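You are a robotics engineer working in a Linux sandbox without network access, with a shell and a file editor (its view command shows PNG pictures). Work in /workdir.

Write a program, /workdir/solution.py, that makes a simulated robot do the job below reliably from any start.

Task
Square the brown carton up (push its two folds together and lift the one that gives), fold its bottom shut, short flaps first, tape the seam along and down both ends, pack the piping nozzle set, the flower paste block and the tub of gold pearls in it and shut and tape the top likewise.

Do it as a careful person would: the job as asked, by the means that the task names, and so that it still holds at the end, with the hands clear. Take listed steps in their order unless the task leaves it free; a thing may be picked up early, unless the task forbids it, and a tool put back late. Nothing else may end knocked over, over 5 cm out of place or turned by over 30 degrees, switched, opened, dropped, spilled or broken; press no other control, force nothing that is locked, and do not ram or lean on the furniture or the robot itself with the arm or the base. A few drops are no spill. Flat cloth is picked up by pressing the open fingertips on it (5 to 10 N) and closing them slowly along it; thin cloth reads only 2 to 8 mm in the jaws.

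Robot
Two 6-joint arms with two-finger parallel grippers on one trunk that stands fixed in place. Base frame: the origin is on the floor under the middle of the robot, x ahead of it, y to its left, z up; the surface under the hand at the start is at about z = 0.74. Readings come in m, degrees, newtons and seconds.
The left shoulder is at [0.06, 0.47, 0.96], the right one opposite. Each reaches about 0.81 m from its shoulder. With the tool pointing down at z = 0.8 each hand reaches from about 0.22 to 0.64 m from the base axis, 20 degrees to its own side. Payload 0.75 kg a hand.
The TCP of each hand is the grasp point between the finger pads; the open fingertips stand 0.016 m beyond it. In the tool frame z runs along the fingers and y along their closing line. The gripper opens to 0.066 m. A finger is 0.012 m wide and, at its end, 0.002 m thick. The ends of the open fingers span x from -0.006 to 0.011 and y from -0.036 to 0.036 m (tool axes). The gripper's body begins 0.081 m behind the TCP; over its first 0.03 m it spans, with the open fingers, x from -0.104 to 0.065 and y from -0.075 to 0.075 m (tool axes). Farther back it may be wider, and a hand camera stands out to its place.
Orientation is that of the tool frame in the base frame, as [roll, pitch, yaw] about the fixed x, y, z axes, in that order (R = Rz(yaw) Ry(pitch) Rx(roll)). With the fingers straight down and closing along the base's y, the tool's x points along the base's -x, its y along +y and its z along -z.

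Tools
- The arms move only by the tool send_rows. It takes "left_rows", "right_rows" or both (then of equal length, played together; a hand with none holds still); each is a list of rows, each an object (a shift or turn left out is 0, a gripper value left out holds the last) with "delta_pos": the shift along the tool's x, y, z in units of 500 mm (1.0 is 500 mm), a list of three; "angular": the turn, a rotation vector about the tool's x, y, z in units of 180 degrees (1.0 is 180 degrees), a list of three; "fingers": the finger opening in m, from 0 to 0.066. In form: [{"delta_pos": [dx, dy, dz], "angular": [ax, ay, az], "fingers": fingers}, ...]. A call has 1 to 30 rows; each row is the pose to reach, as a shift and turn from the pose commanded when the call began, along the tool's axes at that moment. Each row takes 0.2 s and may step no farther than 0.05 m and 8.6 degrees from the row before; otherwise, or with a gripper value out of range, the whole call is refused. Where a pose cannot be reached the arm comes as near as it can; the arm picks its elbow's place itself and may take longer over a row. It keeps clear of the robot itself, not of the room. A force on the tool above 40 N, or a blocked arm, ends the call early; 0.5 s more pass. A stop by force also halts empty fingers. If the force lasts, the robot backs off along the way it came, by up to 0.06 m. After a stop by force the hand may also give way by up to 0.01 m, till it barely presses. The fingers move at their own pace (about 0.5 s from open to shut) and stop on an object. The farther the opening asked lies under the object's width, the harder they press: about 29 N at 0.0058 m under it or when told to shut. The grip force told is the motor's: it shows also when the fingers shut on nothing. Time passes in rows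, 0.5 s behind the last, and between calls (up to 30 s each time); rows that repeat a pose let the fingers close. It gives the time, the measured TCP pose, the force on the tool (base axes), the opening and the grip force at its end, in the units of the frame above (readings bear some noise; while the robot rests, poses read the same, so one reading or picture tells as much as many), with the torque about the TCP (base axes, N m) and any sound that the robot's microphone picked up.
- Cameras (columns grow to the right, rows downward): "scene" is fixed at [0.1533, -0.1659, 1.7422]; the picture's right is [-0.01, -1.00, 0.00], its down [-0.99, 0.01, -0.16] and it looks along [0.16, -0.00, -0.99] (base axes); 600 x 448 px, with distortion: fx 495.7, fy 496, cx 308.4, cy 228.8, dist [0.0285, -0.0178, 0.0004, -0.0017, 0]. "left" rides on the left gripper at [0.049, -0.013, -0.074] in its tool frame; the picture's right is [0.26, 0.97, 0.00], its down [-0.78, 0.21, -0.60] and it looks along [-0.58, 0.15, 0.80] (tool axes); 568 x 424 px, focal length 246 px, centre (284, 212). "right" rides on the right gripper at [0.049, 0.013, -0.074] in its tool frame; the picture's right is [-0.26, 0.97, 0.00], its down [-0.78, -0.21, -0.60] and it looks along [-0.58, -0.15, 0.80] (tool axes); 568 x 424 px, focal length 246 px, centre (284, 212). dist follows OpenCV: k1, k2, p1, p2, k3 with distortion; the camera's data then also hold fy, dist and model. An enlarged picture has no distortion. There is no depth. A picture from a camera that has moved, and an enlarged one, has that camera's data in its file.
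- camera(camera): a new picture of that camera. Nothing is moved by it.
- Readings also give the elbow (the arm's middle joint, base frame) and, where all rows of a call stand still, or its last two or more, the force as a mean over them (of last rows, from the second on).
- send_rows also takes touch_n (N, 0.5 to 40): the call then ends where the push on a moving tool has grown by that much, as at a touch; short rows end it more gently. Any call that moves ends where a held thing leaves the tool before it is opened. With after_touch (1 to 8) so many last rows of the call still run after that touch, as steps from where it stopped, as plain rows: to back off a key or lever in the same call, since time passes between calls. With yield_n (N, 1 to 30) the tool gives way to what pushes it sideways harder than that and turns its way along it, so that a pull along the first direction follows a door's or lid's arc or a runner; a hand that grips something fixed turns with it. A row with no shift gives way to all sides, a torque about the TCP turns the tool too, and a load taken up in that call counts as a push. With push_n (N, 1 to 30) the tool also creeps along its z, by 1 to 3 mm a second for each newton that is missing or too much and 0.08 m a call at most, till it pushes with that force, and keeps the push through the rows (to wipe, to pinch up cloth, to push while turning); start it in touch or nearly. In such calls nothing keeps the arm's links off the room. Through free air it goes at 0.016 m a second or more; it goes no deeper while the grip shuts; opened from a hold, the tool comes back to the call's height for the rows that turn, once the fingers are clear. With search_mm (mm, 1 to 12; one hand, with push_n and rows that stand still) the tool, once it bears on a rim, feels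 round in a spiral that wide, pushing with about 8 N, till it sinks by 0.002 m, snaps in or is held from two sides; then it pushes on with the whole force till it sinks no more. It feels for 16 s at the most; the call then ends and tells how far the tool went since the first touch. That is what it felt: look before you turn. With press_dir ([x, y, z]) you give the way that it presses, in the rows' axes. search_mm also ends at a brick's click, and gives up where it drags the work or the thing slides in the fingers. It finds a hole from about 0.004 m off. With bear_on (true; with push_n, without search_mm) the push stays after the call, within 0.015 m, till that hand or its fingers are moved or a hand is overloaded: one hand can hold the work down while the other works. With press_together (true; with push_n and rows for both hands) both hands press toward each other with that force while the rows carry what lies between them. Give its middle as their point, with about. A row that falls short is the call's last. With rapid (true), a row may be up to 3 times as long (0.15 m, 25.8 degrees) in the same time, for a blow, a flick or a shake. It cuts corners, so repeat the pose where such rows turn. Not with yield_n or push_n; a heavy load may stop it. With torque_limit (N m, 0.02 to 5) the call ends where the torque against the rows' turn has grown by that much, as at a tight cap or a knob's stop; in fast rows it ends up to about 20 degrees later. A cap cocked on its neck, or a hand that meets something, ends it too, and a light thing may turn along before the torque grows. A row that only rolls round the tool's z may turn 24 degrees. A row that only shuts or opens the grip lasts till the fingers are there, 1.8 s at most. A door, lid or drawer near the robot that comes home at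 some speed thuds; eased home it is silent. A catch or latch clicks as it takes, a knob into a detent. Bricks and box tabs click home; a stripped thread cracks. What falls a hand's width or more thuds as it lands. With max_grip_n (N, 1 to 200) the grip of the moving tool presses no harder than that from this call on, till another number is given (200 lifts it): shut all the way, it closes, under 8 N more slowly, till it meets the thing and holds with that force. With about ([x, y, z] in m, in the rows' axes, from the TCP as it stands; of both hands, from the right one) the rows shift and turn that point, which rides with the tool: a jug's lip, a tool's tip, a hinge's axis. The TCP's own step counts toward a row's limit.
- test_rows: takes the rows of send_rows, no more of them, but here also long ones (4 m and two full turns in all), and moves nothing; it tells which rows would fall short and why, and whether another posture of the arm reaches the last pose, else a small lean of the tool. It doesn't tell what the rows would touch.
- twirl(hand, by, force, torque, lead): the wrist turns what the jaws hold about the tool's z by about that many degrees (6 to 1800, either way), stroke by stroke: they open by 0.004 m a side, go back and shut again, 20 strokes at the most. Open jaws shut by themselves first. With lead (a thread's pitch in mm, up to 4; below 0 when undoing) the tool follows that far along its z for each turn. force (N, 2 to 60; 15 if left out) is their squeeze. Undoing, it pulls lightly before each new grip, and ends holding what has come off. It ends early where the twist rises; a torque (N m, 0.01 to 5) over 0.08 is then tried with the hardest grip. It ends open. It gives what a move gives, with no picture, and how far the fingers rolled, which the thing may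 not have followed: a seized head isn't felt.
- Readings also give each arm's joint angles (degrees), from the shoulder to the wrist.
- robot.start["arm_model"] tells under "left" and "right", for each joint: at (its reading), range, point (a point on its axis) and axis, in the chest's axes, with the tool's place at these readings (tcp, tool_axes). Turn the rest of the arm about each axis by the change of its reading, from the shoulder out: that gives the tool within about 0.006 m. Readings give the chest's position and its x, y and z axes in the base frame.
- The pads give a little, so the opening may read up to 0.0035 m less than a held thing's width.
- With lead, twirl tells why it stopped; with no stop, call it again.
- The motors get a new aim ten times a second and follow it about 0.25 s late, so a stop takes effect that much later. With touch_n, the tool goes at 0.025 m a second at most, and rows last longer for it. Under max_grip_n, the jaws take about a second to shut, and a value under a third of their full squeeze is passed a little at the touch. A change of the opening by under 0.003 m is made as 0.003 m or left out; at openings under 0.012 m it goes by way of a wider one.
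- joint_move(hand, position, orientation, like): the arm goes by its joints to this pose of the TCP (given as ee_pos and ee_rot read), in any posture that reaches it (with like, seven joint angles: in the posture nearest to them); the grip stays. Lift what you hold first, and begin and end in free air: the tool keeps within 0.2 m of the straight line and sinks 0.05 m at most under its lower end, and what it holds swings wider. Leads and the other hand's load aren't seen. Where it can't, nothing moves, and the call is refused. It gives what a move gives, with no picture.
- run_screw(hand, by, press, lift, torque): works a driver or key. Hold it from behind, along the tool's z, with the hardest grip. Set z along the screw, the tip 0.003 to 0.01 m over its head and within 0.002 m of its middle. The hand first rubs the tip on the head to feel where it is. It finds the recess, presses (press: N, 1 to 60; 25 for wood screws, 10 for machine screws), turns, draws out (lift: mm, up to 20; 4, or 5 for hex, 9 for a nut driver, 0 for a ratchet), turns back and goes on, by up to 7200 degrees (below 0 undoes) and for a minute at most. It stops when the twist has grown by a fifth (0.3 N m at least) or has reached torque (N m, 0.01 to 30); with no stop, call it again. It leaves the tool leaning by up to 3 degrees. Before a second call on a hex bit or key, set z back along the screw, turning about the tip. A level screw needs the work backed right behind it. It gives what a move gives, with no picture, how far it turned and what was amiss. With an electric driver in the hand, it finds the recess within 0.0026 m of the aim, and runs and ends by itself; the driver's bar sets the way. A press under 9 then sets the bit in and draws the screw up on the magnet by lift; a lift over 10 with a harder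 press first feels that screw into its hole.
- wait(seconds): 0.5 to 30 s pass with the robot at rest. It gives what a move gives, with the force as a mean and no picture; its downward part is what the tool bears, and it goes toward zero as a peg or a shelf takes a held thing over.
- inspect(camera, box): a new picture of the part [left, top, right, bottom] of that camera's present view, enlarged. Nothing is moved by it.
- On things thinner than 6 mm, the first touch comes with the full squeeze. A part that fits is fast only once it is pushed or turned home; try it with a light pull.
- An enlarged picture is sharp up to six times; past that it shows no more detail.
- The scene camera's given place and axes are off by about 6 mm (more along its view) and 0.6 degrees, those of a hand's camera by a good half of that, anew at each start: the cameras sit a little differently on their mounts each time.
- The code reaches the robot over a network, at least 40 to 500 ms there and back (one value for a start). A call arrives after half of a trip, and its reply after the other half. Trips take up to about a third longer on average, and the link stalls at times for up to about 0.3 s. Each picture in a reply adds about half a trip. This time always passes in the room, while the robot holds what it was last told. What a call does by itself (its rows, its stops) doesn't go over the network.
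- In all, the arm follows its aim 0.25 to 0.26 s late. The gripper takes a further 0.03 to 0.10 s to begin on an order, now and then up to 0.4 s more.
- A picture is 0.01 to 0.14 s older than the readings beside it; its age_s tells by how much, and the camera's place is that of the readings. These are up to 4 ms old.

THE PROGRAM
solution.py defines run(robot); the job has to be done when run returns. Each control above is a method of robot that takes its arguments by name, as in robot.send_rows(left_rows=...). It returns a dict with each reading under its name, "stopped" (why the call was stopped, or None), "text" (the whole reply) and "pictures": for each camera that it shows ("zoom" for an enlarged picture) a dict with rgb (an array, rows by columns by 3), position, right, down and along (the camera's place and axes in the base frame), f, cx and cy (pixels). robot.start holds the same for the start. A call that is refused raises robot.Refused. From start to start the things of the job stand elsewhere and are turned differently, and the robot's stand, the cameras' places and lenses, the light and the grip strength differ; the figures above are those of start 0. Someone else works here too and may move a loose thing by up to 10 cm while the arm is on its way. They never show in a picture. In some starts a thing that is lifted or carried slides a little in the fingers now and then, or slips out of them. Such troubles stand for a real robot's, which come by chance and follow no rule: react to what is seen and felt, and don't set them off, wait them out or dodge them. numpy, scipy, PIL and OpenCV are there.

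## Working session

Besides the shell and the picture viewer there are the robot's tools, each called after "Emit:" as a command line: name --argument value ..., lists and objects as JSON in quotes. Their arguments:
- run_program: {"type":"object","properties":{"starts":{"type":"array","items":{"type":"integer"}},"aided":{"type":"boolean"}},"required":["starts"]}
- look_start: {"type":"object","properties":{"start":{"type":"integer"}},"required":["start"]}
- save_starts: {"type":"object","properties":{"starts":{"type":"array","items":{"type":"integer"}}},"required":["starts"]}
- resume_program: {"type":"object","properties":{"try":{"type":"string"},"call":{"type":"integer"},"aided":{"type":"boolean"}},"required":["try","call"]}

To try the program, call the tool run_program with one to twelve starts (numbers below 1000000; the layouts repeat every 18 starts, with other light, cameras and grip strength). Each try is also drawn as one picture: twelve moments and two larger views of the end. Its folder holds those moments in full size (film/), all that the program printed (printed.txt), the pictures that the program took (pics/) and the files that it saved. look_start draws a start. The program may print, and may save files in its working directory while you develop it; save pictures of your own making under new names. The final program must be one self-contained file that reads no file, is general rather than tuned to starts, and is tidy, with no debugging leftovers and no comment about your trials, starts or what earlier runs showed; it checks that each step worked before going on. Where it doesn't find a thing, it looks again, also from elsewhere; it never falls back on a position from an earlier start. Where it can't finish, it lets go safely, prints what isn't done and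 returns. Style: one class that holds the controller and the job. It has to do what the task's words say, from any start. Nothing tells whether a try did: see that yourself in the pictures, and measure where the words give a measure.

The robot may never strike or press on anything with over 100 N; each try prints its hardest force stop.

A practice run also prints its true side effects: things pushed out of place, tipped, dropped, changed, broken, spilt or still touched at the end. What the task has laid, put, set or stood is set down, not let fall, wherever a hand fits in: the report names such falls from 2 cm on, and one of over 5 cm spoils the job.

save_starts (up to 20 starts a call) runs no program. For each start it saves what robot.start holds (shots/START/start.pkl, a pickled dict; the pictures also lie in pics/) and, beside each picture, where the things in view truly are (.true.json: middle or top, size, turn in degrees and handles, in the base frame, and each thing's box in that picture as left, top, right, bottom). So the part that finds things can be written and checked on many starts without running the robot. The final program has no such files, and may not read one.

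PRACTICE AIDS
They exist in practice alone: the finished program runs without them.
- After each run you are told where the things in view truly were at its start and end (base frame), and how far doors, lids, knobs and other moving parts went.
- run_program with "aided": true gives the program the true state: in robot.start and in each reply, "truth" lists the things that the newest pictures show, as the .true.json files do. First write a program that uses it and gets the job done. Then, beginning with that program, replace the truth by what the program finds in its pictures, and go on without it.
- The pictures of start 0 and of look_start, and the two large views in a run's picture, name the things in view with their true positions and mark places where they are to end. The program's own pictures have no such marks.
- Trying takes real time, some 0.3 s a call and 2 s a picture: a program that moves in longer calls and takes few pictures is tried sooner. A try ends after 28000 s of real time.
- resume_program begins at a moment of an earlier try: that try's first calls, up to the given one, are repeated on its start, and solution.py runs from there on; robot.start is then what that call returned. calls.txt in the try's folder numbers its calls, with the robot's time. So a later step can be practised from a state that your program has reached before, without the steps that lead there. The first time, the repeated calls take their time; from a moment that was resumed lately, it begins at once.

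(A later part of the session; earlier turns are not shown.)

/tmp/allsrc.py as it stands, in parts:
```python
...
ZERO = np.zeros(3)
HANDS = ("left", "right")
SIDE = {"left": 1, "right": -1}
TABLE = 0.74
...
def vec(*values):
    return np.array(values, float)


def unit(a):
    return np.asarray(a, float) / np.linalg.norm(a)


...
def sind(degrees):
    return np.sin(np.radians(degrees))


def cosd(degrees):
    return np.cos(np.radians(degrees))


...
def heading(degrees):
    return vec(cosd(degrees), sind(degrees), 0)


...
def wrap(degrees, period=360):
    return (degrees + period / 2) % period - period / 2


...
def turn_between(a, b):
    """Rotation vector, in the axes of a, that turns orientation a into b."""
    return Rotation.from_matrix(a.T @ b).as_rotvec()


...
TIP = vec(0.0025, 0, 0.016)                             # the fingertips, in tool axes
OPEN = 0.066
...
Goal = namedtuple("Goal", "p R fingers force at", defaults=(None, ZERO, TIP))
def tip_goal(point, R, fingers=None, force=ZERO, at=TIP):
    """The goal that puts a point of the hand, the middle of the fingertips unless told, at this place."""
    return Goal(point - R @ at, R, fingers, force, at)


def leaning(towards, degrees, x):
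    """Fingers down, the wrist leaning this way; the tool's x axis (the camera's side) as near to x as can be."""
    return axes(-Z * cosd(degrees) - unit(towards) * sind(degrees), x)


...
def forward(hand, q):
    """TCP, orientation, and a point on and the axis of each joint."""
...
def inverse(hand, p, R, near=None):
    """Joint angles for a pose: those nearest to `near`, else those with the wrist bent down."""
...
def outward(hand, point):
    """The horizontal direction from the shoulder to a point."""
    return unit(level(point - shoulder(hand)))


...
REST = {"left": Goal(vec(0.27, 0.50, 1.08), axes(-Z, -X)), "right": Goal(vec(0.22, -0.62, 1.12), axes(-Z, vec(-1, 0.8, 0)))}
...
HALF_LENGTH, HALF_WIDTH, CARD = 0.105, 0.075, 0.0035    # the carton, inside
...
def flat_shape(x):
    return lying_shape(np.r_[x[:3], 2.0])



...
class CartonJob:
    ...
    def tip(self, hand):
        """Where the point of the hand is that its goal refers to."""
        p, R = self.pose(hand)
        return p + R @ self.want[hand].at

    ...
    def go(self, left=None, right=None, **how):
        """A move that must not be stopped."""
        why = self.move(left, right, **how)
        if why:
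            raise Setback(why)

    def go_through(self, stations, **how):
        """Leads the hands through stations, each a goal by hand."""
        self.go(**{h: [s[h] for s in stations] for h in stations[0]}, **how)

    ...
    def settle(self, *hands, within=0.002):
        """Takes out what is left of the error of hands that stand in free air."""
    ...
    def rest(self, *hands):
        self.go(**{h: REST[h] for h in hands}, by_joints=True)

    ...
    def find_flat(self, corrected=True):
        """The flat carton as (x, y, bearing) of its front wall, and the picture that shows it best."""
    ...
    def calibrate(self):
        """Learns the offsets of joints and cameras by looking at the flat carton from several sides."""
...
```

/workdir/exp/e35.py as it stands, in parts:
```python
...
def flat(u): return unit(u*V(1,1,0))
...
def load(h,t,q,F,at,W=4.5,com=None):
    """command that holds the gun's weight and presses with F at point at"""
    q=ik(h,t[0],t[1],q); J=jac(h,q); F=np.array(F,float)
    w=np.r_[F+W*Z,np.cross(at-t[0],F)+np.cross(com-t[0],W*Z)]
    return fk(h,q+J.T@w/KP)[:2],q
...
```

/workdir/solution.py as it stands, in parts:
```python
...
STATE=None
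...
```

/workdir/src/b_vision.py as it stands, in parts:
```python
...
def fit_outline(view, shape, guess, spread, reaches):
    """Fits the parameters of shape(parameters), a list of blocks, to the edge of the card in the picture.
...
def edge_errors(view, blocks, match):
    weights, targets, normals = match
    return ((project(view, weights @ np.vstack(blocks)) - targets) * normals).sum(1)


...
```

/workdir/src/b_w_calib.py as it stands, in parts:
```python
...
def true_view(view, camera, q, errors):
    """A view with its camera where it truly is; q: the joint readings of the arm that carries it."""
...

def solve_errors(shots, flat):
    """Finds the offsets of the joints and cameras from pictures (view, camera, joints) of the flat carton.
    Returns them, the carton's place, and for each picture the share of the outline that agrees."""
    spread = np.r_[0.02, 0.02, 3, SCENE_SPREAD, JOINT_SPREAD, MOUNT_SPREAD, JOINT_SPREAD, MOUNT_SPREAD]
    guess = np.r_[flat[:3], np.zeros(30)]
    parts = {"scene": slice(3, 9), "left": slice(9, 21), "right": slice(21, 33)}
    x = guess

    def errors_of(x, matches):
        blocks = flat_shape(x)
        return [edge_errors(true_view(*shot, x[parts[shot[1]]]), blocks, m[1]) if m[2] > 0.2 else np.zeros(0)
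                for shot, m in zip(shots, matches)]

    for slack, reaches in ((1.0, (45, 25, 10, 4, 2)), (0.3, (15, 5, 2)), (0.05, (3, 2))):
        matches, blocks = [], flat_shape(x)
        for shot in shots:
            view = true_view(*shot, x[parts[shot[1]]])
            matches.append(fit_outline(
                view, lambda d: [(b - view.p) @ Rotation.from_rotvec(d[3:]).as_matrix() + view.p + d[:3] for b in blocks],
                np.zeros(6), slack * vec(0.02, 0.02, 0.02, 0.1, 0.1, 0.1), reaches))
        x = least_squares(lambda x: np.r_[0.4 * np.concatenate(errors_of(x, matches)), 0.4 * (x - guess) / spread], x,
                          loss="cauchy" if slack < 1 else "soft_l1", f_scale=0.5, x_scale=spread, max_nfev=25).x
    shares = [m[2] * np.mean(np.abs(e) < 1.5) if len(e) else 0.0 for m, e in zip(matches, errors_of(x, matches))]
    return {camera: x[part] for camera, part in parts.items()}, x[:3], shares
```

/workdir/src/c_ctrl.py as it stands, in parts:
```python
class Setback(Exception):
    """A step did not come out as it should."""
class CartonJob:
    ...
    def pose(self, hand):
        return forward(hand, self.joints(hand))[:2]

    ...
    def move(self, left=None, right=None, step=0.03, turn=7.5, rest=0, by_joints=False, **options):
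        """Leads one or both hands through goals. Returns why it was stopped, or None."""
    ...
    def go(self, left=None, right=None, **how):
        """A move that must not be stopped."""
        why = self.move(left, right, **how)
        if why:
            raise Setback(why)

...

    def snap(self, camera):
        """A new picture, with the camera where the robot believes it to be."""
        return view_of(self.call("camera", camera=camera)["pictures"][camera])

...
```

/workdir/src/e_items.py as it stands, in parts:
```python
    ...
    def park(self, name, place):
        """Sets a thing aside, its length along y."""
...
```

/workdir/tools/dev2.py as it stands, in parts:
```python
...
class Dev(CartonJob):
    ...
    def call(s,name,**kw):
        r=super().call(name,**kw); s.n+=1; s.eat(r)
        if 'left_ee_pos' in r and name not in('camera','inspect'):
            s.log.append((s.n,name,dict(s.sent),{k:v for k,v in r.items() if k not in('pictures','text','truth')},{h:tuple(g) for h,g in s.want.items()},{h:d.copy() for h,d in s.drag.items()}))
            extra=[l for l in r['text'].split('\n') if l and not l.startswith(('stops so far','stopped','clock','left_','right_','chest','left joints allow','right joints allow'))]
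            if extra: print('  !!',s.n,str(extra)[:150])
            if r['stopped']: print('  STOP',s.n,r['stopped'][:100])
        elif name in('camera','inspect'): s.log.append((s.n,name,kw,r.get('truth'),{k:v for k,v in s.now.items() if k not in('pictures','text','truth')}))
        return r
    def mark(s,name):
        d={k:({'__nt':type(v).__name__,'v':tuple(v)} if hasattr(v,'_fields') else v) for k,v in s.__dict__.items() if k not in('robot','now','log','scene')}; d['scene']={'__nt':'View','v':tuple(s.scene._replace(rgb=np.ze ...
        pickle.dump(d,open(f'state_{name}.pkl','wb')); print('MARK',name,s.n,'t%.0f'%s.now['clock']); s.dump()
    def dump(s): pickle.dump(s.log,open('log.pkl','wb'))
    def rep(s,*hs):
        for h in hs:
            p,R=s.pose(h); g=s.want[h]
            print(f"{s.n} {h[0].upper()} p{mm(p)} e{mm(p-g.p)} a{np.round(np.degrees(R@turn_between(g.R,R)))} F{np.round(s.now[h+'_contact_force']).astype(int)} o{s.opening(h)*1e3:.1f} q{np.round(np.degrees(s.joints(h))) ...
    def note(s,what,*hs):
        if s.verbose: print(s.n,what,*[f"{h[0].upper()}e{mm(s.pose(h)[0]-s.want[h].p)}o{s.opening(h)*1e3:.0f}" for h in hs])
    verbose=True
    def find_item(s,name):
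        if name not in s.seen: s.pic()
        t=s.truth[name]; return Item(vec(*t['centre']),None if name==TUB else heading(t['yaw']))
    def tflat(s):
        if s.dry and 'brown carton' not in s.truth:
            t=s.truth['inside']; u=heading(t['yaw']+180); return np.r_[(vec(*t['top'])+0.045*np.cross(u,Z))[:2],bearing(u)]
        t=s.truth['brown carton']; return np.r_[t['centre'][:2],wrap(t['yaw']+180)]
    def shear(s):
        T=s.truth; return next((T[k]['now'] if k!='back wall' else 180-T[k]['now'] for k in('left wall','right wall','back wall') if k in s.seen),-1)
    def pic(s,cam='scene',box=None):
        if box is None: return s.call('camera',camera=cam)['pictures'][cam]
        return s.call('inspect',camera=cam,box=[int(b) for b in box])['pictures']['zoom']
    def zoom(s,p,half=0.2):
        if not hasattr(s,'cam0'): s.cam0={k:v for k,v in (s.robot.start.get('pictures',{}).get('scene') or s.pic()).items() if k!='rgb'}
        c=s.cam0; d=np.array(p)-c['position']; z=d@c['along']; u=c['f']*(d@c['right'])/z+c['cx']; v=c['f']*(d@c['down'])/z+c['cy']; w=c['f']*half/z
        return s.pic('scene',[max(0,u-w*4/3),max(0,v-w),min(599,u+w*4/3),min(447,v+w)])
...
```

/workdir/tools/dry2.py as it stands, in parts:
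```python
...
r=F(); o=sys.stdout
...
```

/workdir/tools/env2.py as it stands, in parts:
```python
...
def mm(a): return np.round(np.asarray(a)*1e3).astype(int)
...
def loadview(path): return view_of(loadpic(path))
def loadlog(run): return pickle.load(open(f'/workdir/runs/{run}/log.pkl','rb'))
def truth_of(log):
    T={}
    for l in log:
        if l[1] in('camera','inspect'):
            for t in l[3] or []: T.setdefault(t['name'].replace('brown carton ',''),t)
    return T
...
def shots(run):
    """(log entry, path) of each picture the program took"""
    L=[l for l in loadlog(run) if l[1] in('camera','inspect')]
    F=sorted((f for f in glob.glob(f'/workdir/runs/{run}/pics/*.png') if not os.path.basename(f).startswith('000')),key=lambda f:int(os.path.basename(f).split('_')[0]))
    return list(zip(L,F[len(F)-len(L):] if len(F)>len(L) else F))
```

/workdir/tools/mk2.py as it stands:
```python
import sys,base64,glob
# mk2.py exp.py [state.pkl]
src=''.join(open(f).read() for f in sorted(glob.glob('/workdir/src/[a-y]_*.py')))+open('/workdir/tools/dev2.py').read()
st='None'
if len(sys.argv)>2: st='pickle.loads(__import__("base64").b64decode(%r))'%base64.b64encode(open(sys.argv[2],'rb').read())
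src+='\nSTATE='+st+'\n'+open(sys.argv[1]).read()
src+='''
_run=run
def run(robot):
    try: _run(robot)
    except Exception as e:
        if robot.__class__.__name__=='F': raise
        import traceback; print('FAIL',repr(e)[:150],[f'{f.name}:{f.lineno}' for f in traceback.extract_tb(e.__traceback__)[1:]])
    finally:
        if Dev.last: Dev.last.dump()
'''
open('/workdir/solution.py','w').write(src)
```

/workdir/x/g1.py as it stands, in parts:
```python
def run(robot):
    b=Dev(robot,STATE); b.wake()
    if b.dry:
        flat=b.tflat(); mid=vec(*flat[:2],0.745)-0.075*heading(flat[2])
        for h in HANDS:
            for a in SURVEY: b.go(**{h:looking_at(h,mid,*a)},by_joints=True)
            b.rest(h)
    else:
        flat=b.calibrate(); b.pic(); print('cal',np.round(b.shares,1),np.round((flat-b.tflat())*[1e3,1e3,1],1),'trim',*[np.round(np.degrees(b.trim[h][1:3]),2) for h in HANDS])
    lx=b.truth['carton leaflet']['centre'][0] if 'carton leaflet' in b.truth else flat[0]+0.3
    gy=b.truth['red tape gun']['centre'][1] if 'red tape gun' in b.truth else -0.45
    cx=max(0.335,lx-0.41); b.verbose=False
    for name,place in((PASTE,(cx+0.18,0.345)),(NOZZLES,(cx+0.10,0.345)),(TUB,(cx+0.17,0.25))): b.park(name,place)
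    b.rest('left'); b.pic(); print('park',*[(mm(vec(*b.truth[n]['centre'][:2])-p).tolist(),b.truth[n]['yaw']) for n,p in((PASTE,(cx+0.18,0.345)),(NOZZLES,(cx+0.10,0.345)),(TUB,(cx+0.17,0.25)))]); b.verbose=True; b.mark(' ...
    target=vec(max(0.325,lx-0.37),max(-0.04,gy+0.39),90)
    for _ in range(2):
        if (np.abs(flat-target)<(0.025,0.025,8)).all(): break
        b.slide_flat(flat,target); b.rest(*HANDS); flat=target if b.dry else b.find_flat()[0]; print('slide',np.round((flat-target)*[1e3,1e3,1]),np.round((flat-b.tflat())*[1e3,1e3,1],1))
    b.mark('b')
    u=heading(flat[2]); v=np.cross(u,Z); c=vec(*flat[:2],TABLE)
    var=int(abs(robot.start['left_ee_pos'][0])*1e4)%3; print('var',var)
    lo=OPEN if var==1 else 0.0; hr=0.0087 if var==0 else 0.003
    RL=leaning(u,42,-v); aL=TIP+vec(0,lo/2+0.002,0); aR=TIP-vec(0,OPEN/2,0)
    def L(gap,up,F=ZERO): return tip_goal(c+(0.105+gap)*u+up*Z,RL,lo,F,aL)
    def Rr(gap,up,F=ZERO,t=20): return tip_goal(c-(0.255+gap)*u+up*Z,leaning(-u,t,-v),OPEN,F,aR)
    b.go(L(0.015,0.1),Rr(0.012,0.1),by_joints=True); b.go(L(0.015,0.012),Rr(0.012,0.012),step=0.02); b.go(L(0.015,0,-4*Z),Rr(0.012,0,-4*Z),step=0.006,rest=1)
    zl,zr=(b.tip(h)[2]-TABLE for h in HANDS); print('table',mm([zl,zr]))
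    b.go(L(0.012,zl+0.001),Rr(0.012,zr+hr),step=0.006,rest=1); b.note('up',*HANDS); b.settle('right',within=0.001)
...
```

```bash
cd /workdir && cat > tools/lg2.py <<'E'
exec(open('/workdir/tools/env2.py').read())
run,a,b=sys.argv[1],int(sys.argv[2]),int(sys.argv[3]); hs=[h for h in HANDS if len(sys.argv)<5 or h[0] in sys.argv[4]]
st=sorted(glob.glob(f'/workdir/runs/{run}/state_*.pkl')); E=pickle.load(open(st[0],'rb'))['errors'] if st else {h:np.zeros(12) for h in HANDS}
for l in loadlog(run):
    if a<=l[0]<=b and l[1] not in('camera','inspect'):
        o=''
        for h in hs:
            q=np.radians(np.delete(l[3][h+'_joint angles'],2))+E[h][:6]; p,R=forward(h,q)[:2]; g=l[4][h]
            o+=f" | p{mm(p)} e{mm(p-g[0])} a{np.round(np.degrees(R@turn_between(g[1],R))).astype(int)} F{np.round(l[3][h+'_contact_force']).astype(int)} o{l[3][h+'_opening']*1e3:.1f} g{l[3][h+'_finger_force']:.0f} q{np.round(np.degrees(q)).astype(int)}"
        print(l[0],'t%.0f'%l[3]['clock'],o,(l[3]['stopped'] or '')[:40])
E
python3 tools/lg2.py 046_start10 22 42 l
```

```text
22 t59  | p[ 265  498 1083] e[-5 -2  3] a[ 0 -1  0] F[2 0 1] o65.9 g0 q[ -8 -29 113   0  95  -8] 
24 t64  | p[ 265  498 1083] e[-5 -2  3] a[ 0 -1  0] F[2 1 0] o65.9 g0 q[ -8 -29 113   0  95  -8] 
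27 t71  | p[399 238 876] e[ 1 -4  4] a[ 1 -2 -1] F[-5  3  0] o65.9 g0 q[ 35  18 103  -2  58  88] 
28 t72  | p[400 237 811] e[ 2 -5  4] a[ 0 -2 -1] F[ 1 -1  3] o65.9 g0 q[ 35  25 106  -2  48  88] 
29 t73  | p[400 236 808] e[ 2 -6  1] a[ 1 -2 -1] F[-7  4  1] o65.9 g0 q[ 35  26 106  -2  48  88] 
30 t74  | p[400 236 774] e[ 2 -6  2] a[ 1 -1 -1] F[ 1 -1  3] o65.9 g0 q[ 35  30 106  -2  43  88] 
31 t76  | p[400 235 773] e[ 2 -7  1] a[ 1 -2 -2] F[ 1 -1  7] o49.6 g33 q[ 35  30 106  -2  43  88] 
32 t78  | p[398 237 862] e[ 0 -5  0] a[ 1 -1 -1] F[ 0  0 -7] o49.6 g33 q[ 35  19 103  -2  57  88] 
33 t80  | p[517 341 864] e[ 2 -4  2] a[ 1 -1 -1] F[-8  3 -2] o49.6 g33 q[ 16  30  86  -2  64 106] 
34 t81  | p[519 340 794] e[ 4 -5  2] a[ 1 -1 -1] F[2 0 1] o49.6 g33 q[ 16  37  88  -2  54 107] 
35 t82  | p[519 340 773] e[ 4 -5  3] a[ 1 -1 -1] F[0 1 5] o49.6 g33 q[ 16  39  88  -2  52 107] 
36 t84  | p[519 340 772] e[ 4 -5  2] a[ 1 -2 -1] F[ 2 -1  3] o65.6 g0 q[ 16  39  88  -2  51 107] 
37 t85  | p[517 340 870] e[ 2 -5 -2] a[ 1 -1 -1] F[ 0  0 -4] o65.6 g0 q[ 16  29  85  -2  65 106] 
38 t88  | p[286 243 882] e[ 2 -5  4] a[ 0 -2 -1] F[ 4 -6 -1] o65.6 g0 q[ 46   3 123  -2  53  85] 
39 t89  | p[284 241 816] e[ 0 -7  3] a[ 0 -2 -2] F[ 0 -1  3] o65.6 g0 q[ 46  12 127  -2  40  85] 
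40 t90  | p[285 240 781] e[ 1 -8  3] a[ 0 -2 -2] F[0 0 3] o65.6 g0 q[ 46  18 128  -2  33  85] 
41 t92  | p[285 240 781] e[ 1 -8  3] a[ 0 -2 -2] F[ 1 -1  5] o51.2 g33 q[ 46  18 128  -2  33  85] 
42 t94  | p[286 241 865] e[ 2 -7 -3] a[ 0 -2 -2] F[0 0 1] o0.0 g18 q[ 46   5 124  -2  50  85] stopped in row 5 (left hand): the held t
```

```bash
cd /workdir && cat > /tmp/t8.py <<'E'
exec(open('/workdir/tools/env2.py').read())
L=[l for l in loadlog('046_start10') if l[1] not in('camera','inspect')]
def rp(d,h): return vec(*d[h+'_ee_pos']),Rotation.from_euler('xyz',d[h+'_ee_rot'],degrees=True).as_matrix()
for h in HANDS:
    prev=None
    for l in L:
        p,R=rp(l[3],h); ps,Rs=l[2][h]; q=np.radians(np.delete(l[3][h+'_joint angles'],2))
        if prev is not None and np.allclose(prev,ps) and l[0]>3 or l[0]>33: continue
        prev=ps
        if l[1]=='joint_move': ps,Rs=REST[h][:2]
        print(h[0],l[0],'meas-sent',mm(p-ps),np.round(np.degrees(R@turn_between(Rs,R)),1),'dq',np.round(np.degrees(q-inverse(h,ps,Rs,q)),2),'drag',np.round(l[5][h]).astype(int),'fk',mm(forward(h,q)[0]-p))
E
python3 /tmp/t8.py
```

```text
l 1 meas-sent [ 2  0 -3] [ 0.   0.4 -0.1] dq [ 0.03  0.67 -0.04  0.   -0.33 -0.17] drag [0 0 0 0 0 0] fk [0 0 1]
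l 2 meas-sent [ 1  0 -4] [-0.1  0.5 -0.1] dq [ 0.03  0.67  0.16  0.   -0.33 -0.17] drag [0 0 0 0 0 0] fk [1 0 0]
l 5 meas-sent [-3  4 -8] [ 1.   0.7 -0.5] dq [-0.13  0.32  0.62 -0.8   0.38  0.26] drag [ 1  1 -1  1 -1  1] fk [0 0 0]
l 7 meas-sent [ -1   4 -21] [2.  2.1 0.5] dq [-0.28  2.09  0.39 -0.23  0.16  0.48] drag [ 1 -1 -1 -1  1 -1] fk [0 0 0]
l 8 meas-sent [ -2   4 -22] [2.2 2.  0.6] dq [-0.2   2.27  0.71 -0.14 -0.2   0.51] drag [ 1 -1 -1 -1  1 -1] fk [ 1  0 -1]
l 10 meas-sent [ -2   1 -19] [2.3 0.9 0.4] dq [ 0.11  2.38 -0.72  0.78  0.74 -0.59] drag [ 1 -1  1 -1 -1  1] fk [0 0 0]
l 12 meas-sent [ 0  4 -9] [ 1.2 -0.  -0. ] dq [ 0.02  0.63  0.49 -0.2   0.06 -0.13] drag [ 1  1 -1  1 -1  1] fk [ 0 -1  0]
l 14 meas-sent [ 3 -1 -1] [ 0.4  0.5 -0. ] dq [ 0.71  0.87 -0.49 -0.41  0.06  0.55] drag [-1 -1  1  1  1 -1] fk [0 0 0]
l 27 meas-sent [-5  5 -5] [ 0.7  1.2 -0.2] dq [-0.12  0.16  0.8   0.16  0.37 -0.45] drag [ 1  1 -1 -1 -1  1] fk [ 0 -1  0]
l 28 meas-sent [-1  2 -1] [0.1 0.3 0.2] dq [-0.12  0.15  0.08  0.16 -0.   -0.05] drag [ 1  1  1 -1 -1  1] fk [ 0 -1  0]
l 29 meas-sent [-4  5 -6] [0.5 0.6 0.1] dq [-0.23  0.3   0.86 -0.01 -0.36 -0.12] drag [ 1  1 -1  0  0  0] fk [0 0 0]
l 30 meas-sent [ 0  2 -1] [0.3 0.3 0.1] dq [-0.23  0.22 -0.23 -0.01  0.52 -0.22] drag [ 1  1  1  0 -1  0] fk [0 0 0]
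l 32 meas-sent [ -7   6 -19] [ 1.5  2.2 -0.2] dq [-0.13  1.8   1.19  0.19 -0.37 -0.52] drag [ 1 -1 -1  0  1  0] fk [ 0 -1  0]
l 33 meas-sent [-6  2 -9] [ 0.4  1.2 -0.4] dq [-0.09  0.34  1.21 -0.01 -0.39 -0.49] drag [-1  1 -1  0  1  1] fk [1 0 0]
r 1 meas-sent [ 130  583 -106] [-0.8  1.  38.9] dq [ 99.35  62.91 -60.92   0.    -0.59  60.39] drag [0 0 0 0 0 0] fk [0 0 0]
r 2 meas-sent [ 2 -2 -3] [ 0.3  0.4 -0.1] dq [ 0.15  0.81 -0.22  0.   -0.09  0.19] drag [0 0 0 0 0 0] fk [1 0 1]
r 5 meas-sent [ 1 -1 -3] [ 0.5  0.5 -0.1] dq [-0.05  0.81 -0.02  0.    0.01  0.09] drag [0 0 0 0 0 0] fk [0 0 0]
r 15 meas-sent [ 0 -1 -2] [-0.2 -0.3  0.1] dq [-0.11  0.17  0.06  0.04 -0.07 -0.66] drag [ 1  1  1  1 -1  1] fk [1 0 0]
r 17 meas-sent [-3 -2 -5] [-0.5  0.9 -0.4] dq [-0.12  0.28  0.79 -0.1  -0.23  0.11] drag [ 1  1 -1 -1  1 -1] fk [0 0 0]
r 18 meas-sent [-3 -2 -6] [-0.6  1.1 -0.5] dq [-0.07  0.52  0.6  -0.17  0.06  0.46] drag [ 1  1 -1 -1  1 -1] fk [ 0  0 -1]
r 20 meas-sent [ 0 -1 -9] [-1.5  0.6 -0.3] dq [ 0.01  1.59 -0.24  0.4   0.2  -0.15] drag [ 1 -1  1 -1 -1  1] fk [0 1 0]
r 22 meas-sent [ 1 -7 -8] [-1.8 -0.1 -0. ] dq [-0.11  0.43  0.86 -0.18  0.33 -0.23] drag [ 1  0 -1  1 -1  1] fk [0 1 0]
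r 24 meas-sent [ 1  0 -5] [ 0.8  1.4 -0.3] dq [ 0.38  0.95  0.3  -0.32  0.37  0.49] drag [-1 -1 -1  1  1 -1] fk [0 0 0]
```

```bash
cd /workdir && cat > tools/calchk.py <<'E'
exec(open('/workdir/tools/env2.py').read())
for run in sys.argv[1:]:
    S=shots(run); T=truth_of(loadlog(run)); t=T.get('brown carton')
    sh=[]
    for l,f in S[1:10]:
        cam=l[2]['camera']; sh.append((loadview(f),cam,None if cam=='scene' else np.radians(np.delete(l[4][cam+'_joint angles'],2))))
    tr=np.r_[t['centre'][:2],wrap(t['yaw']+180)]
    g=fit_outline(sh[0][0],flat_shape,tr,vec(.02,.02,5),(25,8,3))[0]
    E,x,s=solve_errors(sh,g)
    src=open('/workdir/src/b_w_calib.py').read().replace('np.r_[0.02, 0.02, 3,','np.r_[0.0003, 0.0003, 0.3,'); G=dict(globals()); exec(src,G)
    E2,x2,s2=G['solve_errors'](sh,tr)
    print(run,'scene-only',np.round((g-tr)*[1e3,1e3,1],1),'cal',np.round((x-tr)*[1e3,1e3,1],1),np.round(s,1))
    for h in HANDS:
        print(' ',h[0],np.round(np.degrees(E[h][:6]),1),np.round(np.degrees(E2[h][:6]),1),end=' ')
        for p in(vec(.35,0,.76),vec(.45,.33*SIDE[h],.76),vec(.35,0,.93)):
            q=inverse(h,p,leaning(-outward(h,p),20,-X)); print(mm(forward(h,q+E[h][:6])[0]-forward(h,q+E2[h][:6])[0]),end='')
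        print()
    v1,v2=true_view(sh[0][0],'scene',None,E['scene']),true_view(sh[0][0],'scene',None,E2['scene']); o=[]
    for p in(vec(.35,0,.76),vec(.45,.33,.76),vec(.45,-.33,.76),vec(.35,0,.93)):
        d=v1.R@v2.R.T@(p-v2.p); o.append(mm(v1.p+d*(p[2]-v1.p[2])/d[2]-p)[:2])
    print('  scene',*o)
E
python3 tools/calchk.py 046_start10
```

```text
046_start10 scene-only [ -7.4 -13.2  -0.6] cal [1.  7.5 0.1] [0.8 0.6 0.7 0.6 0.3 0.5 0.7 0.6 0.2]
  l [-1.4  0.1  0.4  1.9  0.7 -1.3] [-1.3  0.1  0.4  1.9  0.7 -1.3] [1 0 0][0 1 0][1 0 0]
  r [ 0.1  0.2 -0.9  1.8 -0.7 -0.4] [ 0.2  0.2 -0.8  1.8 -0.7 -0.3] [1 0 0][1 0 0][1 0 0]
  scene [1 0] [1 0] [1 0] [1 0]
```

```bash
cd /workdir && python3 - <<'E'
s=open('tools/calchk.py').read()
s=s.replace(".replace('np.r_[0.02, 0.02, 3,','np.r_[0.0003, 0.0003, 0.3,')",".replace('flat_shape(x)','flat_shape(flat)')")
s=s.replace("    for h in HANDS:\n","""    for EE,xx in((E,x),(E2,tr)):
        o=[]
        for shot in sh:
            v=true_view(*shot,EE[shot[1]]); _,m,_=fit_outline(v,lambda d:flat_shape(xx),np.zeros(1),np.ones(1),(3,)); o.append(np.median(np.abs(edge_errors(v,flat_shape(xx),m))) if m else -1)
        print('  res',np.round(o,2),'mount',mm(EE['left'][6:]),mm(EE['right'][6:]),mm(EE['scene']))
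    for h in HANDS:
""")
open('tools/calchk.py','w').write(s)
E
python3 tools/calchk.py 046_start10
```

```text
046_start10 scene-only [ -7.4 -13.2  -0.6] cal [1.  7.5 0.1] [0.8 0.6 0.7 0.6 0.3 0.5 0.7 0.6 0.2]
  res [0.46 0.3  0.27 0.24 0.5  0.33 0.23 0.24 0.47] mount [ 3  0 -5 -7  5  0] [ 0  2  5 -2  0  0] [ 0 -3 12 21 -5 14]
  res [0.46 0.33 0.39 0.27 0.55 0.34 0.28 0.3  0.64] mount [ 1  2 -1 -4  7  0] [ 1  5  0  4 -1  0] [  0 -11  12  22  -4  13]
  l [-1.4  0.1  0.4  1.9  0.7 -1.3] [-1.1 -0.   0.   2.   0.5 -1.3] [ 1  4 -3][-3  3 -2][ 1  4 -3]
  r [ 0.1  0.2 -0.9  1.8 -0.7 -0.4] [-0.2  0.5 -0.6  1.7 -0.6 -0.5] [-1  5  5][3 3 3][-2  3  5]
  scene [1 8] [0 8] [2 8] [1 8]
```

```bash
cd /workdir && python3 - <<'E'
s=open('src/c_ctrl.py').read()
s=s.replace('''    def snap(self, camera):''','''    def back_off(self, *hands):
        """Opens the hands and takes them straight up and away."""
        for h in hands:
            self.load[h] = (0.0, ZERO)
        self.move(**{h: Goal(*self.pose(h), OPEN) for h in hands}, rest=3)
        self.move(**{h: Goal(self.want[h].p + max(0.0, 1.0 - self.want[h].p[2]) * Z, self.want[h].R) for h in hands}, step=0.02)
        self.move(**{h: REST[h] for h in hands}, by_joints=True)

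    def attempt(self, step, *arguments, tries=3, hands=HANDS):
        """Does a step, and begins it anew if it goes wrong."""
        for left_over in reversed(range(tries)):
            try:
                return step(*arguments)
            except Setback as setback:
                print(f"{step.__name__}: {setback}")
                if not left_over:
                    raise
                self.back_off(*hands)

    def snap(self, camera):''')
open('src/c_ctrl.py','w').write(s)
s=open('x/g1.py').read()
s=s.replace("b.park(name,place)","b.seen=[]; b.attempt(b.park,name,place,hands=['left'])").replace("flat=b.calibrate()","flat=b.attempt(b.calibrate)")
open('x/g1.py','w').write(s)
s=open('tools/dev2.py').read()
s=s.replace("        if name not in s.seen: s.pic()\n","        s.pic()\n")
s=s.replace("if r['stopped']: print('  STOP',s.n,r['stopped'][:100])","if r['stopped']: print('  STOP',s.n,r['stopped'][11:70])")
open('tools/dev2.py','w').write(s)
s=open('src/c_ctrl.py').read()
s=s.replace("raise Setback(why)","raise Setback(why.split(\";\")[0])")
open('src/c_ctrl.py','w').write(s)
E
python3 tools/mk2.py x/g1.py; python3 tools/dry2.py start 10
```

```text
dry ok, calls to 69 sim s 163
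```

Emit:
run_program --starts '[10,7,16]' --aided true

```text
start 10: the program ran to its end; ended at 158 s after 85 calls; force stops 0; side effects: none; picture: runs/047_start10/film.png
truly, at the start (base frame, m): brown carton middle [0.352, -0.018, 0.742], turned -100.0 degrees; piping nozzle set middle [0.284, 0.248, 0.76], turned 39.0 degrees; brown carton inside top [0.308, -0.01, 0.818], turned -100.0 degrees; flower paste block middle [0.398, 0.242, 0.757], turned -127.0 degrees; tub of gold pearls middle [0.494, 0.216, 0.772], turned -70.0 degrees; brown carton left wall middle [0.357, 0.012, 0.748], turned to 2.0 degrees (shut 90.0, open 0.0); brown carton left bottom flap middle [0.274, 0.027, 0.748], turned to 0.0 degrees (shut 90.0, open 0.0); brown carton left top flap middle [0.441, -0.004, 0.748], turned to 0.0 degrees (shut 90.0, open 0.0); brown carton front bottom flap middle [0.264, -0.001, 0.742], turned to 0.0 degrees (shut 90.0, open 0.0); brown carton front top flap middle [0.439, -0.034, 0.742], turned to 0.0 degrees (shut 90.0, open 0.0); brown carton back wall middle [0.324, -0.165, 0.751], turned to 178.0 degrees (shut 90.0, open 0.0); brown carton back bottom flap middle [0.237, -0.149, 0.751], turned to 0.0 degrees (shut 90.0, open 0.0); brown carton back top flap middle [0.412, -0.181, 0.751], turned to 0.0 degrees (shut 90.0, open 0.0); carton leaflet middle [0.708, -0.068, 0.873], turned -92.0 degrees; red tape gun middle [0.389, -0.362, 0.769], turned 20.0 degrees
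truly, at the end (base frame, m): brown carton middle [0.336, 0.003, 0.742], turned -88.0 degrees; piping nozzle set middle [0.438, 0.342, 0.76], turned 91.0 degrees; brown carton inside top [0.292, 0.001, 0.818], turned -88.0 degrees; flower paste block middle [0.518, 0.343, 0.757], turned -89.0 degrees; tub of gold pearls middle [0.505, 0.251, 0.772], turned -70.0 degrees; brown carton left wall middle [0.335, 0.033, 0.748], turned to 2.0 degrees (shut 90.0, open 0.0); brown carton left bottom flap middle [0.25, 0.03, 0.748], turned to 0.0 degrees (shut 90.0, open 0.0); brown carton back wall middle [0.342, -0.147, 0.751], turned to 178.0 degrees (shut 90.0, open 0.0); brown carton left top flap middle [0.42, 0.036, 0.748], turned to 0.0 degrees (shut 90.0, open 0.0); brown carton back bottom flap middle [0.253, -0.15, 0.751], turned to 0.0 degrees (shut 90.0, open 0.0); brown carton front bottom flap middle [0.248, 0.0, 0.742], turned to 0.1 degrees (shut 90.0, open 0.0); brown carton front top flap middle [0.425, 0.006, 0.742], turned to 0.1 degrees (shut 90.0, open 0.0); brown carton back top flap middle [0.431, -0.144, 0.751], turned to -0.0 degrees (shut 90.0, open 0.0); red tape gun middle [0.389, -0.362, 0.769], turned 20.0 degrees; carton leaflet middle [0.708, -0.068, 0.873], turned -92.0 degrees
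truly, parts that move: brown carton left wall turns from 90 (shut) to 0 (open) degrees: 2 at the start, 2 to 2 on the way, 2 at the end; brown carton left bottom flap turns from 90 (shut) to 0 (open) degrees: 0 at the start, 0 to 0 on the way, 0 at the end; brown carton left top flap turns from 90 (shut) to 0 (open) degrees: 0 at the start, 0 to 0 on the way, 0 at the end; brown carton front bottom flap turns from 90 (shut) to 0 (open) degrees: 0 at the start, 0 to 0.1 on the way, 0.1 at the end; brown carton front top flap turns from 90 (shut) to 0 (open) degrees: 0 at the start, 0 to 0.1 on the way, 0.1 at the end; brown carton back wall turns from 90 (shut) to 0 (open) degrees: 178 at the start, 178 to 178 on the way, 178 at the end; brown carton back bottom flap turns from 90 (shut) to 0 (open) degrees: 0 at the start, 0 to 0 on the way, 0 at the end; brown carton back top flap turns from 90 (shut) to 0 (open) degrees: 0 at the start, 0 to 0 on the way, -0 at the end
cal [0.8 0.6 0.7 0.7 0.3 0.6 0.7 0.6 0. ] [ 1.   6.6 -0.1] trim [-0.47  0.07] [ 0.05 -0.03]
park ([3, -2], -89.0) ([3, -3], 91.0) ([0, 1], -70.0)
MARK a 63 t124
66 pressed Le[-2  2 -1]o0 Re[ 0 -1  3]o0
67 slid Le[ 2 -2  2]o0 Re[ 3 -6  1]o0
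slide [ 5. -2. -0.] [0.7 6.1 0.6]
MARK b 71 t139
var 0
table [-3  1]
75 up Le[ 3 -1  1]o0 Re[-3 -1 -2]o66
77 touch Le[ 0 -6  4]o0 Re[3 5 3]o66
10N sh 2.0 d 26 z [ 8 12] u -16 t 2
lift sh 2.0 d 34 z [ 9 36] u -20 t 2
30 sh 2.0 d 29 z [ 7 81] u -15 t 0
30,20N sh 2.0 d 69 z [14 87] u -35 t 0
MARK c 85 t158

start 7: the program ran to its end; ended at 184 s after 94 calls; force stops 0; side effects: kit carton right is still touched; kit carton back is still touched; kit carton left is still touched; picture: runs/047_start7/film.png
truly, at the start (base frame, m): piping nozzle set middle [0.406, 0.011, 0.76], turned 168.0 degrees; brown carton inside top [0.471, -0.192, 0.818], turned -124.0 degrees; flower paste block middle [0.519, 0.045, 0.757], turned -83.0 degrees; tub of gold pearls middle [0.6, 0.086, 0.772], turned -97.0 degrees; brown carton back wall middle [0.423, -0.341, 0.751], turned to 178.0 degrees (shut 90.0, open 0.0); brown carton back bottom flap middle [0.349, -0.291, 0.751], turned to 0.0 degrees (shut 90.0, open 0.0); brown carton back top flap middle [0.496, -0.391, 0.751], turned to 0.0 degrees (shut 90.0, open 0.0); brown carton front bottom flap middle [0.434, -0.167, 0.742], turned to 0.0 degrees (shut 90.0, open 0.0); brown carton left bottom flap middle [0.454, -0.144, 0.748], turned to 0.0 degrees (shut 90.0, open 0.0); brown carton left wall middle [0.524, -0.192, 0.748], turned to 2.0 degrees (shut 90.0, open 0.0); brown carton front top flap middle [0.581, -0.267, 0.742], turned to 0.0 degrees (shut 90.0, open 0.0); brown carton left top flap middle [0.594, -0.24, 0.748], turned to 0.0 degrees (shut 90.0, open 0.0); red tape gun middle [0.502, -0.554, 0.769], turned 14.0 degrees; carton leaflet middle [0.795, -0.191, 0.873], turned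 -79.0 degrees
truly, at the end (base frame, m): brown carton middle [0.445, -0.029, 0.761], turned -87.0 degrees; piping nozzle set middle [0.494, 0.337, 0.76], turned -90.0 degrees; brown carton inside top [0.399, -0.018, 0.836], turned -87.0 degrees; flower paste block middle [0.57, 0.342, 0.757], turned -89.0 degrees; tub of gold pearls middle [0.559, 0.248, 0.772], turned -64.0 degrees; brown carton left wall middle [0.442, 0.016, 0.791], turned to 27.1 degrees (shut 90.0, open 0.0); brown carton right wall middle [0.454, -0.192, 0.827], turned to 27.1 degrees (shut 90.0, open 0.0); brown carton left top flap middle [0.527, 0.021, 0.791], turned to 0.0 degrees (shut 90.0, open 0.0); brown carton back wall middle [0.451, -0.147, 0.856], turned to 152.9 degrees (shut 90.0, open 0.0); brown carton left bottom flap middle [0.357, 0.011, 0.791], turned to 0.0 degrees (shut 90.0, open 0.0); brown carton right top flap middle [0.539, -0.187, 0.826], turned to -0.0 degrees (shut 90.0, open 0.0); brown carton front top flap middle [0.533, -0.024, 0.761], turned to 0.1 degrees (shut 90.0, open 0.0); brown carton right bottom flap middle [0.369, -0.197, 0.826], turned to 0.0 degrees (shut 90.0, open 0.0); brown carton back top flap middle [0.54, -0.142, 0.856], turned to 0.0 degrees (shut 90.0, open 0.0); brown carton front bottom flap middle [0.356, -0.034, 0.761], turned to 0.1 degrees (shut 90.0, open 0.0); brown carton back bottom flap middle [0.362, -0.152, 0.856], turned to 0.0 degrees (shut 90.0, open 0.0)
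truly, parts that move: brown carton back wall turns from 90 (shut) to 0 (open) degrees: 178 at the start, 146.8 to 178 on the way, 152.9 at the end; brown carton back bottom flap turns from 90 (shut) to 0 (open) degrees: 0 at the start, 0 to 0 on the way, 0 at the end; brown carton back top flap turns from 90 (shut) to 0 (open) degrees: 0 at the start, 0 to 0 on the way, 0 at the end; brown carton front bottom flap turns from 90 (shut) to 0 (open) degrees: 0 at the start, 0 to 0.2 on the way, 0.1 at the end; brown carton left bottom flap turns from 90 (shut) to 0 (open) degrees: 0 at the start, 0 to 0 on the way, 0 at the end; brown carton left wall turns from 90 (shut) to 0 (open) degrees: 2 at the start, 2 to 33.2 on the way, 27.1 at the end; brown carton front top flap turns from 90 (shut) to 0 (open) degrees: 0 at the start, 0 to 0.1 on the way, 0.1 at the end; brown carton left top flap turns from 90 (shut) to 0 (open) degrees: 0 at the start, 0 to 0 on the way, 0 at the end
cal [0.7 0.5 0.3 0.6 0.5 0.4 0.5 0.6 0.6] [-0.1  1.7  0.4] trim [-0.44  0.02] [ 0.01 -0.11]
park ([5, -3], -89.0) ([9, -8], -90.0) ([4, -2], -64.0)
MARK a 63 t129
66 pressed Re[-2  1  3]o0
67 slid Re[ 12 -11   4]o0
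slide [ 41. -97. -24.] [-1.3  1.5  1. ]
74 pressed Le[2 0 2]o0 Re[-1  2  4]o0
75 slid Le[2 2 2]o0 Re[-2  3  3]o0
slide [-1.  2.  1.] [-3.   0.8  1. ]
MARK b 79 t162
var 1
table [-1  0]
83 up Le[4 1 1]o66 Re[-3 -1 -3]o66
85 touch Le[4 1 2]o66 Re[ 5 -2  3]o66
10N sh 2.0 d 1 z [1 6] u 4 t 0
lift sh 2.0 d 1 z [ 2 24] u 6 t 3
30 sh 2.0 d 1 z [ 0 74] u 8 t 11
30,20N sh 33.2 d 15 z [ 1 84] u 5 t 0
  STOP 94 row 18 (right hand): the arm was blocked (hand on something
FAIL Setback('stopped in row 18 (right hand): the arm was blocked (hand on something outside)') ['run:895', 'go_through:606', 'go:602']

start 16: the program ran to its end; ended at 168 s after 86 calls; force stops 0; side effects: kit carton is still touched; kit carton left is still touched; kit carton right is still touched; picture: runs/047_start16/film.png
truly, at the start (base frame, m): piping nozzle set middle [0.307, 0.209, 0.76], turned 14.0 degrees; brown carton inside top [0.376, -0.039, 0.818], turned -143.0 degrees; flower paste block middle [0.42, 0.137, 0.757], turned 74.0 degrees; tub of gold pearls middle [0.502, 0.13, 0.772], turned -94.0 degrees; brown carton back bottom flap middle [0.229, -0.094, 0.751], turned to 0.0 degrees (shut 90.0, open 0.0); brown carton back wall middle [0.283, -0.165, 0.751], turned to 178.0 degrees (shut 90.0, open 0.0); brown carton left bottom flap middle [0.376, 0.011, 0.748], turned to 0.0 degrees (shut 90.0, open 0.0); brown carton front bottom flap middle [0.349, -0.004, 0.742], turned to 0.0 degrees (shut 90.0, open 0.0); brown carton back top flap middle [0.336, -0.236, 0.751], turned to 0.0 degrees (shut 90.0, open 0.0); brown carton left wall middle [0.427, -0.057, 0.748], turned to 2.0 degrees (shut 90.0, open 0.0); brown carton front top flap middle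 [0.456, -0.146, 0.742], turned to 0.0 degrees (shut 90.0, open 0.0); brown carton left top flap middle [0.478, -0.125, 0.748], turned to 0.0 degrees (shut 90.0, open 0.0)
truly, at the end (base frame, m): brown carton middle [0.308, -0.043, 0.786], turned -88.0 degrees; piping nozzle set middle [0.434, 0.349, 0.76], turned 91.0 degrees; brown carton inside top [0.266, -0.016, 0.859], turned -88.0 degrees; flower paste block middle [0.513, 0.346, 0.757], turned 90.0 degrees; tub of gold pearls middle [0.504, 0.248, 0.772], turned -94.0 degrees; brown carton back wall middle [0.313, -0.179, 0.848], turned to 178.0 degrees (shut 90.0, open 0.0); brown carton left wall middle [0.308, -0.012, 0.781], turned to 2.0 degrees (shut 90.0, open 0.0); brown carton back top flap middle [0.401, -0.178, 0.844], turned to 0.0 degrees (shut 90.0, open 0.0); brown carton back bottom flap middle [0.224, -0.18, 0.852], turned to 0.0 degrees (shut 90.0, open 0.0); brown carton left top flap middle [0.392, -0.011, 0.777], turned to 0.0 degrees (shut 90.0, open 0.0); brown carton left bottom flap middle [0.223, -0.013, 0.785], turned to 0.0 degrees (shut 90.0, open 0.0); brown carton front top flap middle [0.397, -0.041, 0.782], turned to 0.1 degrees (shut 90.0, open 0.0); brown carton front bottom flap middle [0.219, -0.044, 0.789], turned to 0.0 degrees (shut 90.0, open 0.0); red tape gun middle [0.404, -0.427, 0.769], turned 1.0 degrees; carton leaflet middle [0.68, -0.126, 0.873], turned -98.0 degrees
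truly, parts that move: brown carton back bottom flap turns from 90 (shut) to 0 (open) degrees: 0 at the start, 0 to 0 on the way, 0 at the end; brown carton back wall turns from 90 (shut) to 0 (open) degrees: 178 at the start, 177.9 to 178 on the way, 178 at the end; brown carton left bottom flap turns from 90 (shut) to 0 (open) degrees: 0 at the start, 0 to 0 on the way, 0 at the end; brown carton front bottom flap turns from 90 (shut) to 0 (open) degrees: 0 at the start, 0 to 0 on the way, 0 at the end; brown carton back top flap turns from 90 (shut) to 0 (open) degrees: 0 at the start, 0 to 0 on the way, 0 at the end; brown carton left wall turns from 90 (shut) to 0 (open) degrees: 2 at the start, 2 to 2.1 on the way, 2 at the end; brown carton front top flap turns from 90 (shut) to 0 (open) degrees: 0 at the start, 0 to 0.1 on the way, 0.1 at the end; brown carton left top flap turns from 90 (shut) to 0 (open) degrees: 0 at the start, 0 to 0 on the way, 0 at the end
cal [0.7 0.5 0.6 0.7 0.6 0.6 0.6 0.6 0.5] [4.  3.6 0.3] trim [-0.37 -0.19] [-0.11 -0.13]
park ([-2, 1], 90.0) ([-1, 4], 91.0) ([-1, -2], -94.0)
MARK a 64 t131
67 pressed Le[-2  0  2]o0 Re[ 0 -1  6]o0
68 slid Le[7 5 5]o0 Re[-6  6  4]o0
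slide [ 2. 11. -1.] [3.7 3.2 0.3]
MARK b 72 t149
var 2
table [-1  2]
76 up Le[4 0 2]o0 Re[-2  0  1]o66
78 touch Le[ 3 -1  3]o0 Re[ 3 -1 -1]o66
10N sh 2.0 d 0 z [3 3] u 3 t 0
lift sh 2.0 d 0 z [ 2 22] u 3 t 3
30 sh 2.1 d 17 z [ 1 74] u 1 t 16
30,20N sh 2.0 d 52 z [ 8 80] u -18 t 21
MARK c 86 t168
```

```bash
cd /workdir
cat >> src/f_square.py <<'E'

    def square(self, lying):
        """Pushes the two folds together, lifts the right one, and bends the tube on so that it springs back square."""
        u, shear = heading(lying[2]), lying[3]
        v, left_fold = np.cross(u, Z), vec(*lying[:2], TABLE) + HALF_LENGTH * u

        def stop(push, gap=0.004, up=0.0, down=6.0):
            return tip_goal(left_fold + gap * u + up * Z, leaning(u, 42, -v), 0.0, -push * u - down * Z, TIP + 0.002 * Y)

        def lifter(angle, force=ZERO, gap=0.0, up=0.0):
            fold = left_fold + 2 * HALF_WIDTH * (sind(angle) * Z - cosd(angle) * u) - 2 * HALF_LENGTH * u
            below = np.interp(angle, (15, 70), (-0.002, 0.007))
            return tip_goal(fold - (CARD * sind(angle) + gap) * u + (up - below) * Z, leaning(-u, 13, -v), OPEN, force, TIP - OPEN / 2 * Y)

        def pushing(angle, push):
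            diagonal = unit((HALF_LENGTH + HALF_WIDTH * cosd(angle)) * u - HALF_WIDTH * sind(angle) * Z)
            return {"left": stop(push), "right": lifter(angle, push * diagonal, up=floor)}

        self.go(stop(0, 0.008, 0.1, 0), lifter(shear, gap=0.012, up=0.1), by_joints=True)
        self.go(stop(0, 0.008, 0.012, 0), lifter(shear, gap=0.012, up=0.005), step=0.02)
        floor = 0.0
        if shear < 8:
            self.go(stop(0, 0.008), lifter(0, -4 * Z, 0.012, -0.002), step=0.006, rest=1)
            floor = self.tip("right")[2] - TABLE
        else:
            self.go(stop(0, 0.008), step=0.006)
        left_fold = left_fold + ((self.tip("left") - left_fold) @ u - 0.004) * u
        self.go(right=lifter(shear, gap=0.012, up=floor), step=0.004)
        self.settle("right", within=0.0015)
        self.go(right=lifter(shear, gap=-0.006, up=floor), step=0.004)
        self.note("touch", *HANDS)
        if shear < 8:
            self.go(**pushing(shear, 6), step=0.005)
            span = np.linalg.norm(self.tip("left") - self.tip("right"))
            self.show("6N", span)
            for push in (14, 20, 24):
                self.go_through([pushing(10, 8), pushing(10, push), pushing(14, push), pushing(20, 9), pushing(35, 7)], step=0.008)
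                self.show(push, span)
                if span - np.linalg.norm(self.tip("left") - self.tip("right")) > 0.009:
                    break
            else:
                self.go(**pushing(shear, 5), step=0.01)
                self.go(stop(0, 0.02, 0.005, 0), lifter(shear, gap=0.015))
                raise Setback("the fold did not give")
        self.go_through([pushing(angle, 4) for angle in np.linspace(max(45, shear + 8), 102, 7)], step=0.014)
        self.show("102", 0)
        self.go(right=lifter(104, u - 4 * Z), left=stop(0, down=0), step=0.01)
        self.go(left=[stop(0, 0.03, 0.03, 0), stop(0, 0.12, 0.16, 0)], step=0.02)
        self.show("free", 0)
        self.go(right=[lifter(angle, 0.5 * u - 4 * Z) for angle in (112, 120, 128)] + [lifter(136, -6 * Z)], step=0.012, rest=3)
        self.show("136", 0)
        self.go(right=[lifter(angle, gap=up / 2, up=up) for angle, up in ((125, 0.004), (110, 0.008), (95, 0.015), (85, 0.04), (85, 0.08))], step=0.015)
E
python3 - <<'E'
s=open('/workdir/tools/dev2.py').read()
s=s.replace("    verbose=True\n","""    verbose=True
    def show(s,w,span):
        s.pic(); t=s.truth.get('brown carton',{'centre':[0,0,0]}); print(s.n,w,'sh',s.shear(),'t',t.get('tilt'),'c',mm(t['centre']),'d',mm(span-np.linalg.norm(s.tip('left')-s.tip('right'))) if span else '',*[f"{h[0].upper()}e{mm(s.pose(h)[0]-s.want[h].p)}" for h in HANDS])
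""")
open('/workdir/tools/dev2.py','w').write(s)
s=open('/workdir/x/g1.py').read()
s=s[:s.index("    u=heading(flat[2]); v=np.cross")]+'''    b.square(np.r_[flat,2]); b.rest(*HANDS); b.show('end',0); b.zoom(vec(*flat[:2],0.8),0.2); b.mark('c')
'''
s=s.replace("b.seen=[]; ","")
open('/workdir/x/g1.py','w').write(s)
open('/workdir/x/g2.py','w').write('''def run(robot):
    b=Dev(robot,STATE); flat=b.tflat() if b.dry else b.find_flat()[0]
    b.square(np.r_[flat,2]); b.rest(*HANDS); b.show('end',0); b.zoom(vec(*flat[:2],0.8),0.2); b.mark('c')
''')
E
sed -i 's/^                if span - np.linalg/                if self.dry or span - np.linalg/' src/f_square.py; python3 tools/mk2.py x/g2.py runs/047_start10/state_b.pkl; python3 tools/dry2.py runs/047_start10 71; sed -i 's/if self.dry or span/if span/' src/f_square.py;  python3 tools/mk2.py x/g2.py runs/047_start10/state_b.pkl
```

```text
dry ok, calls to 92 sim s 39
```

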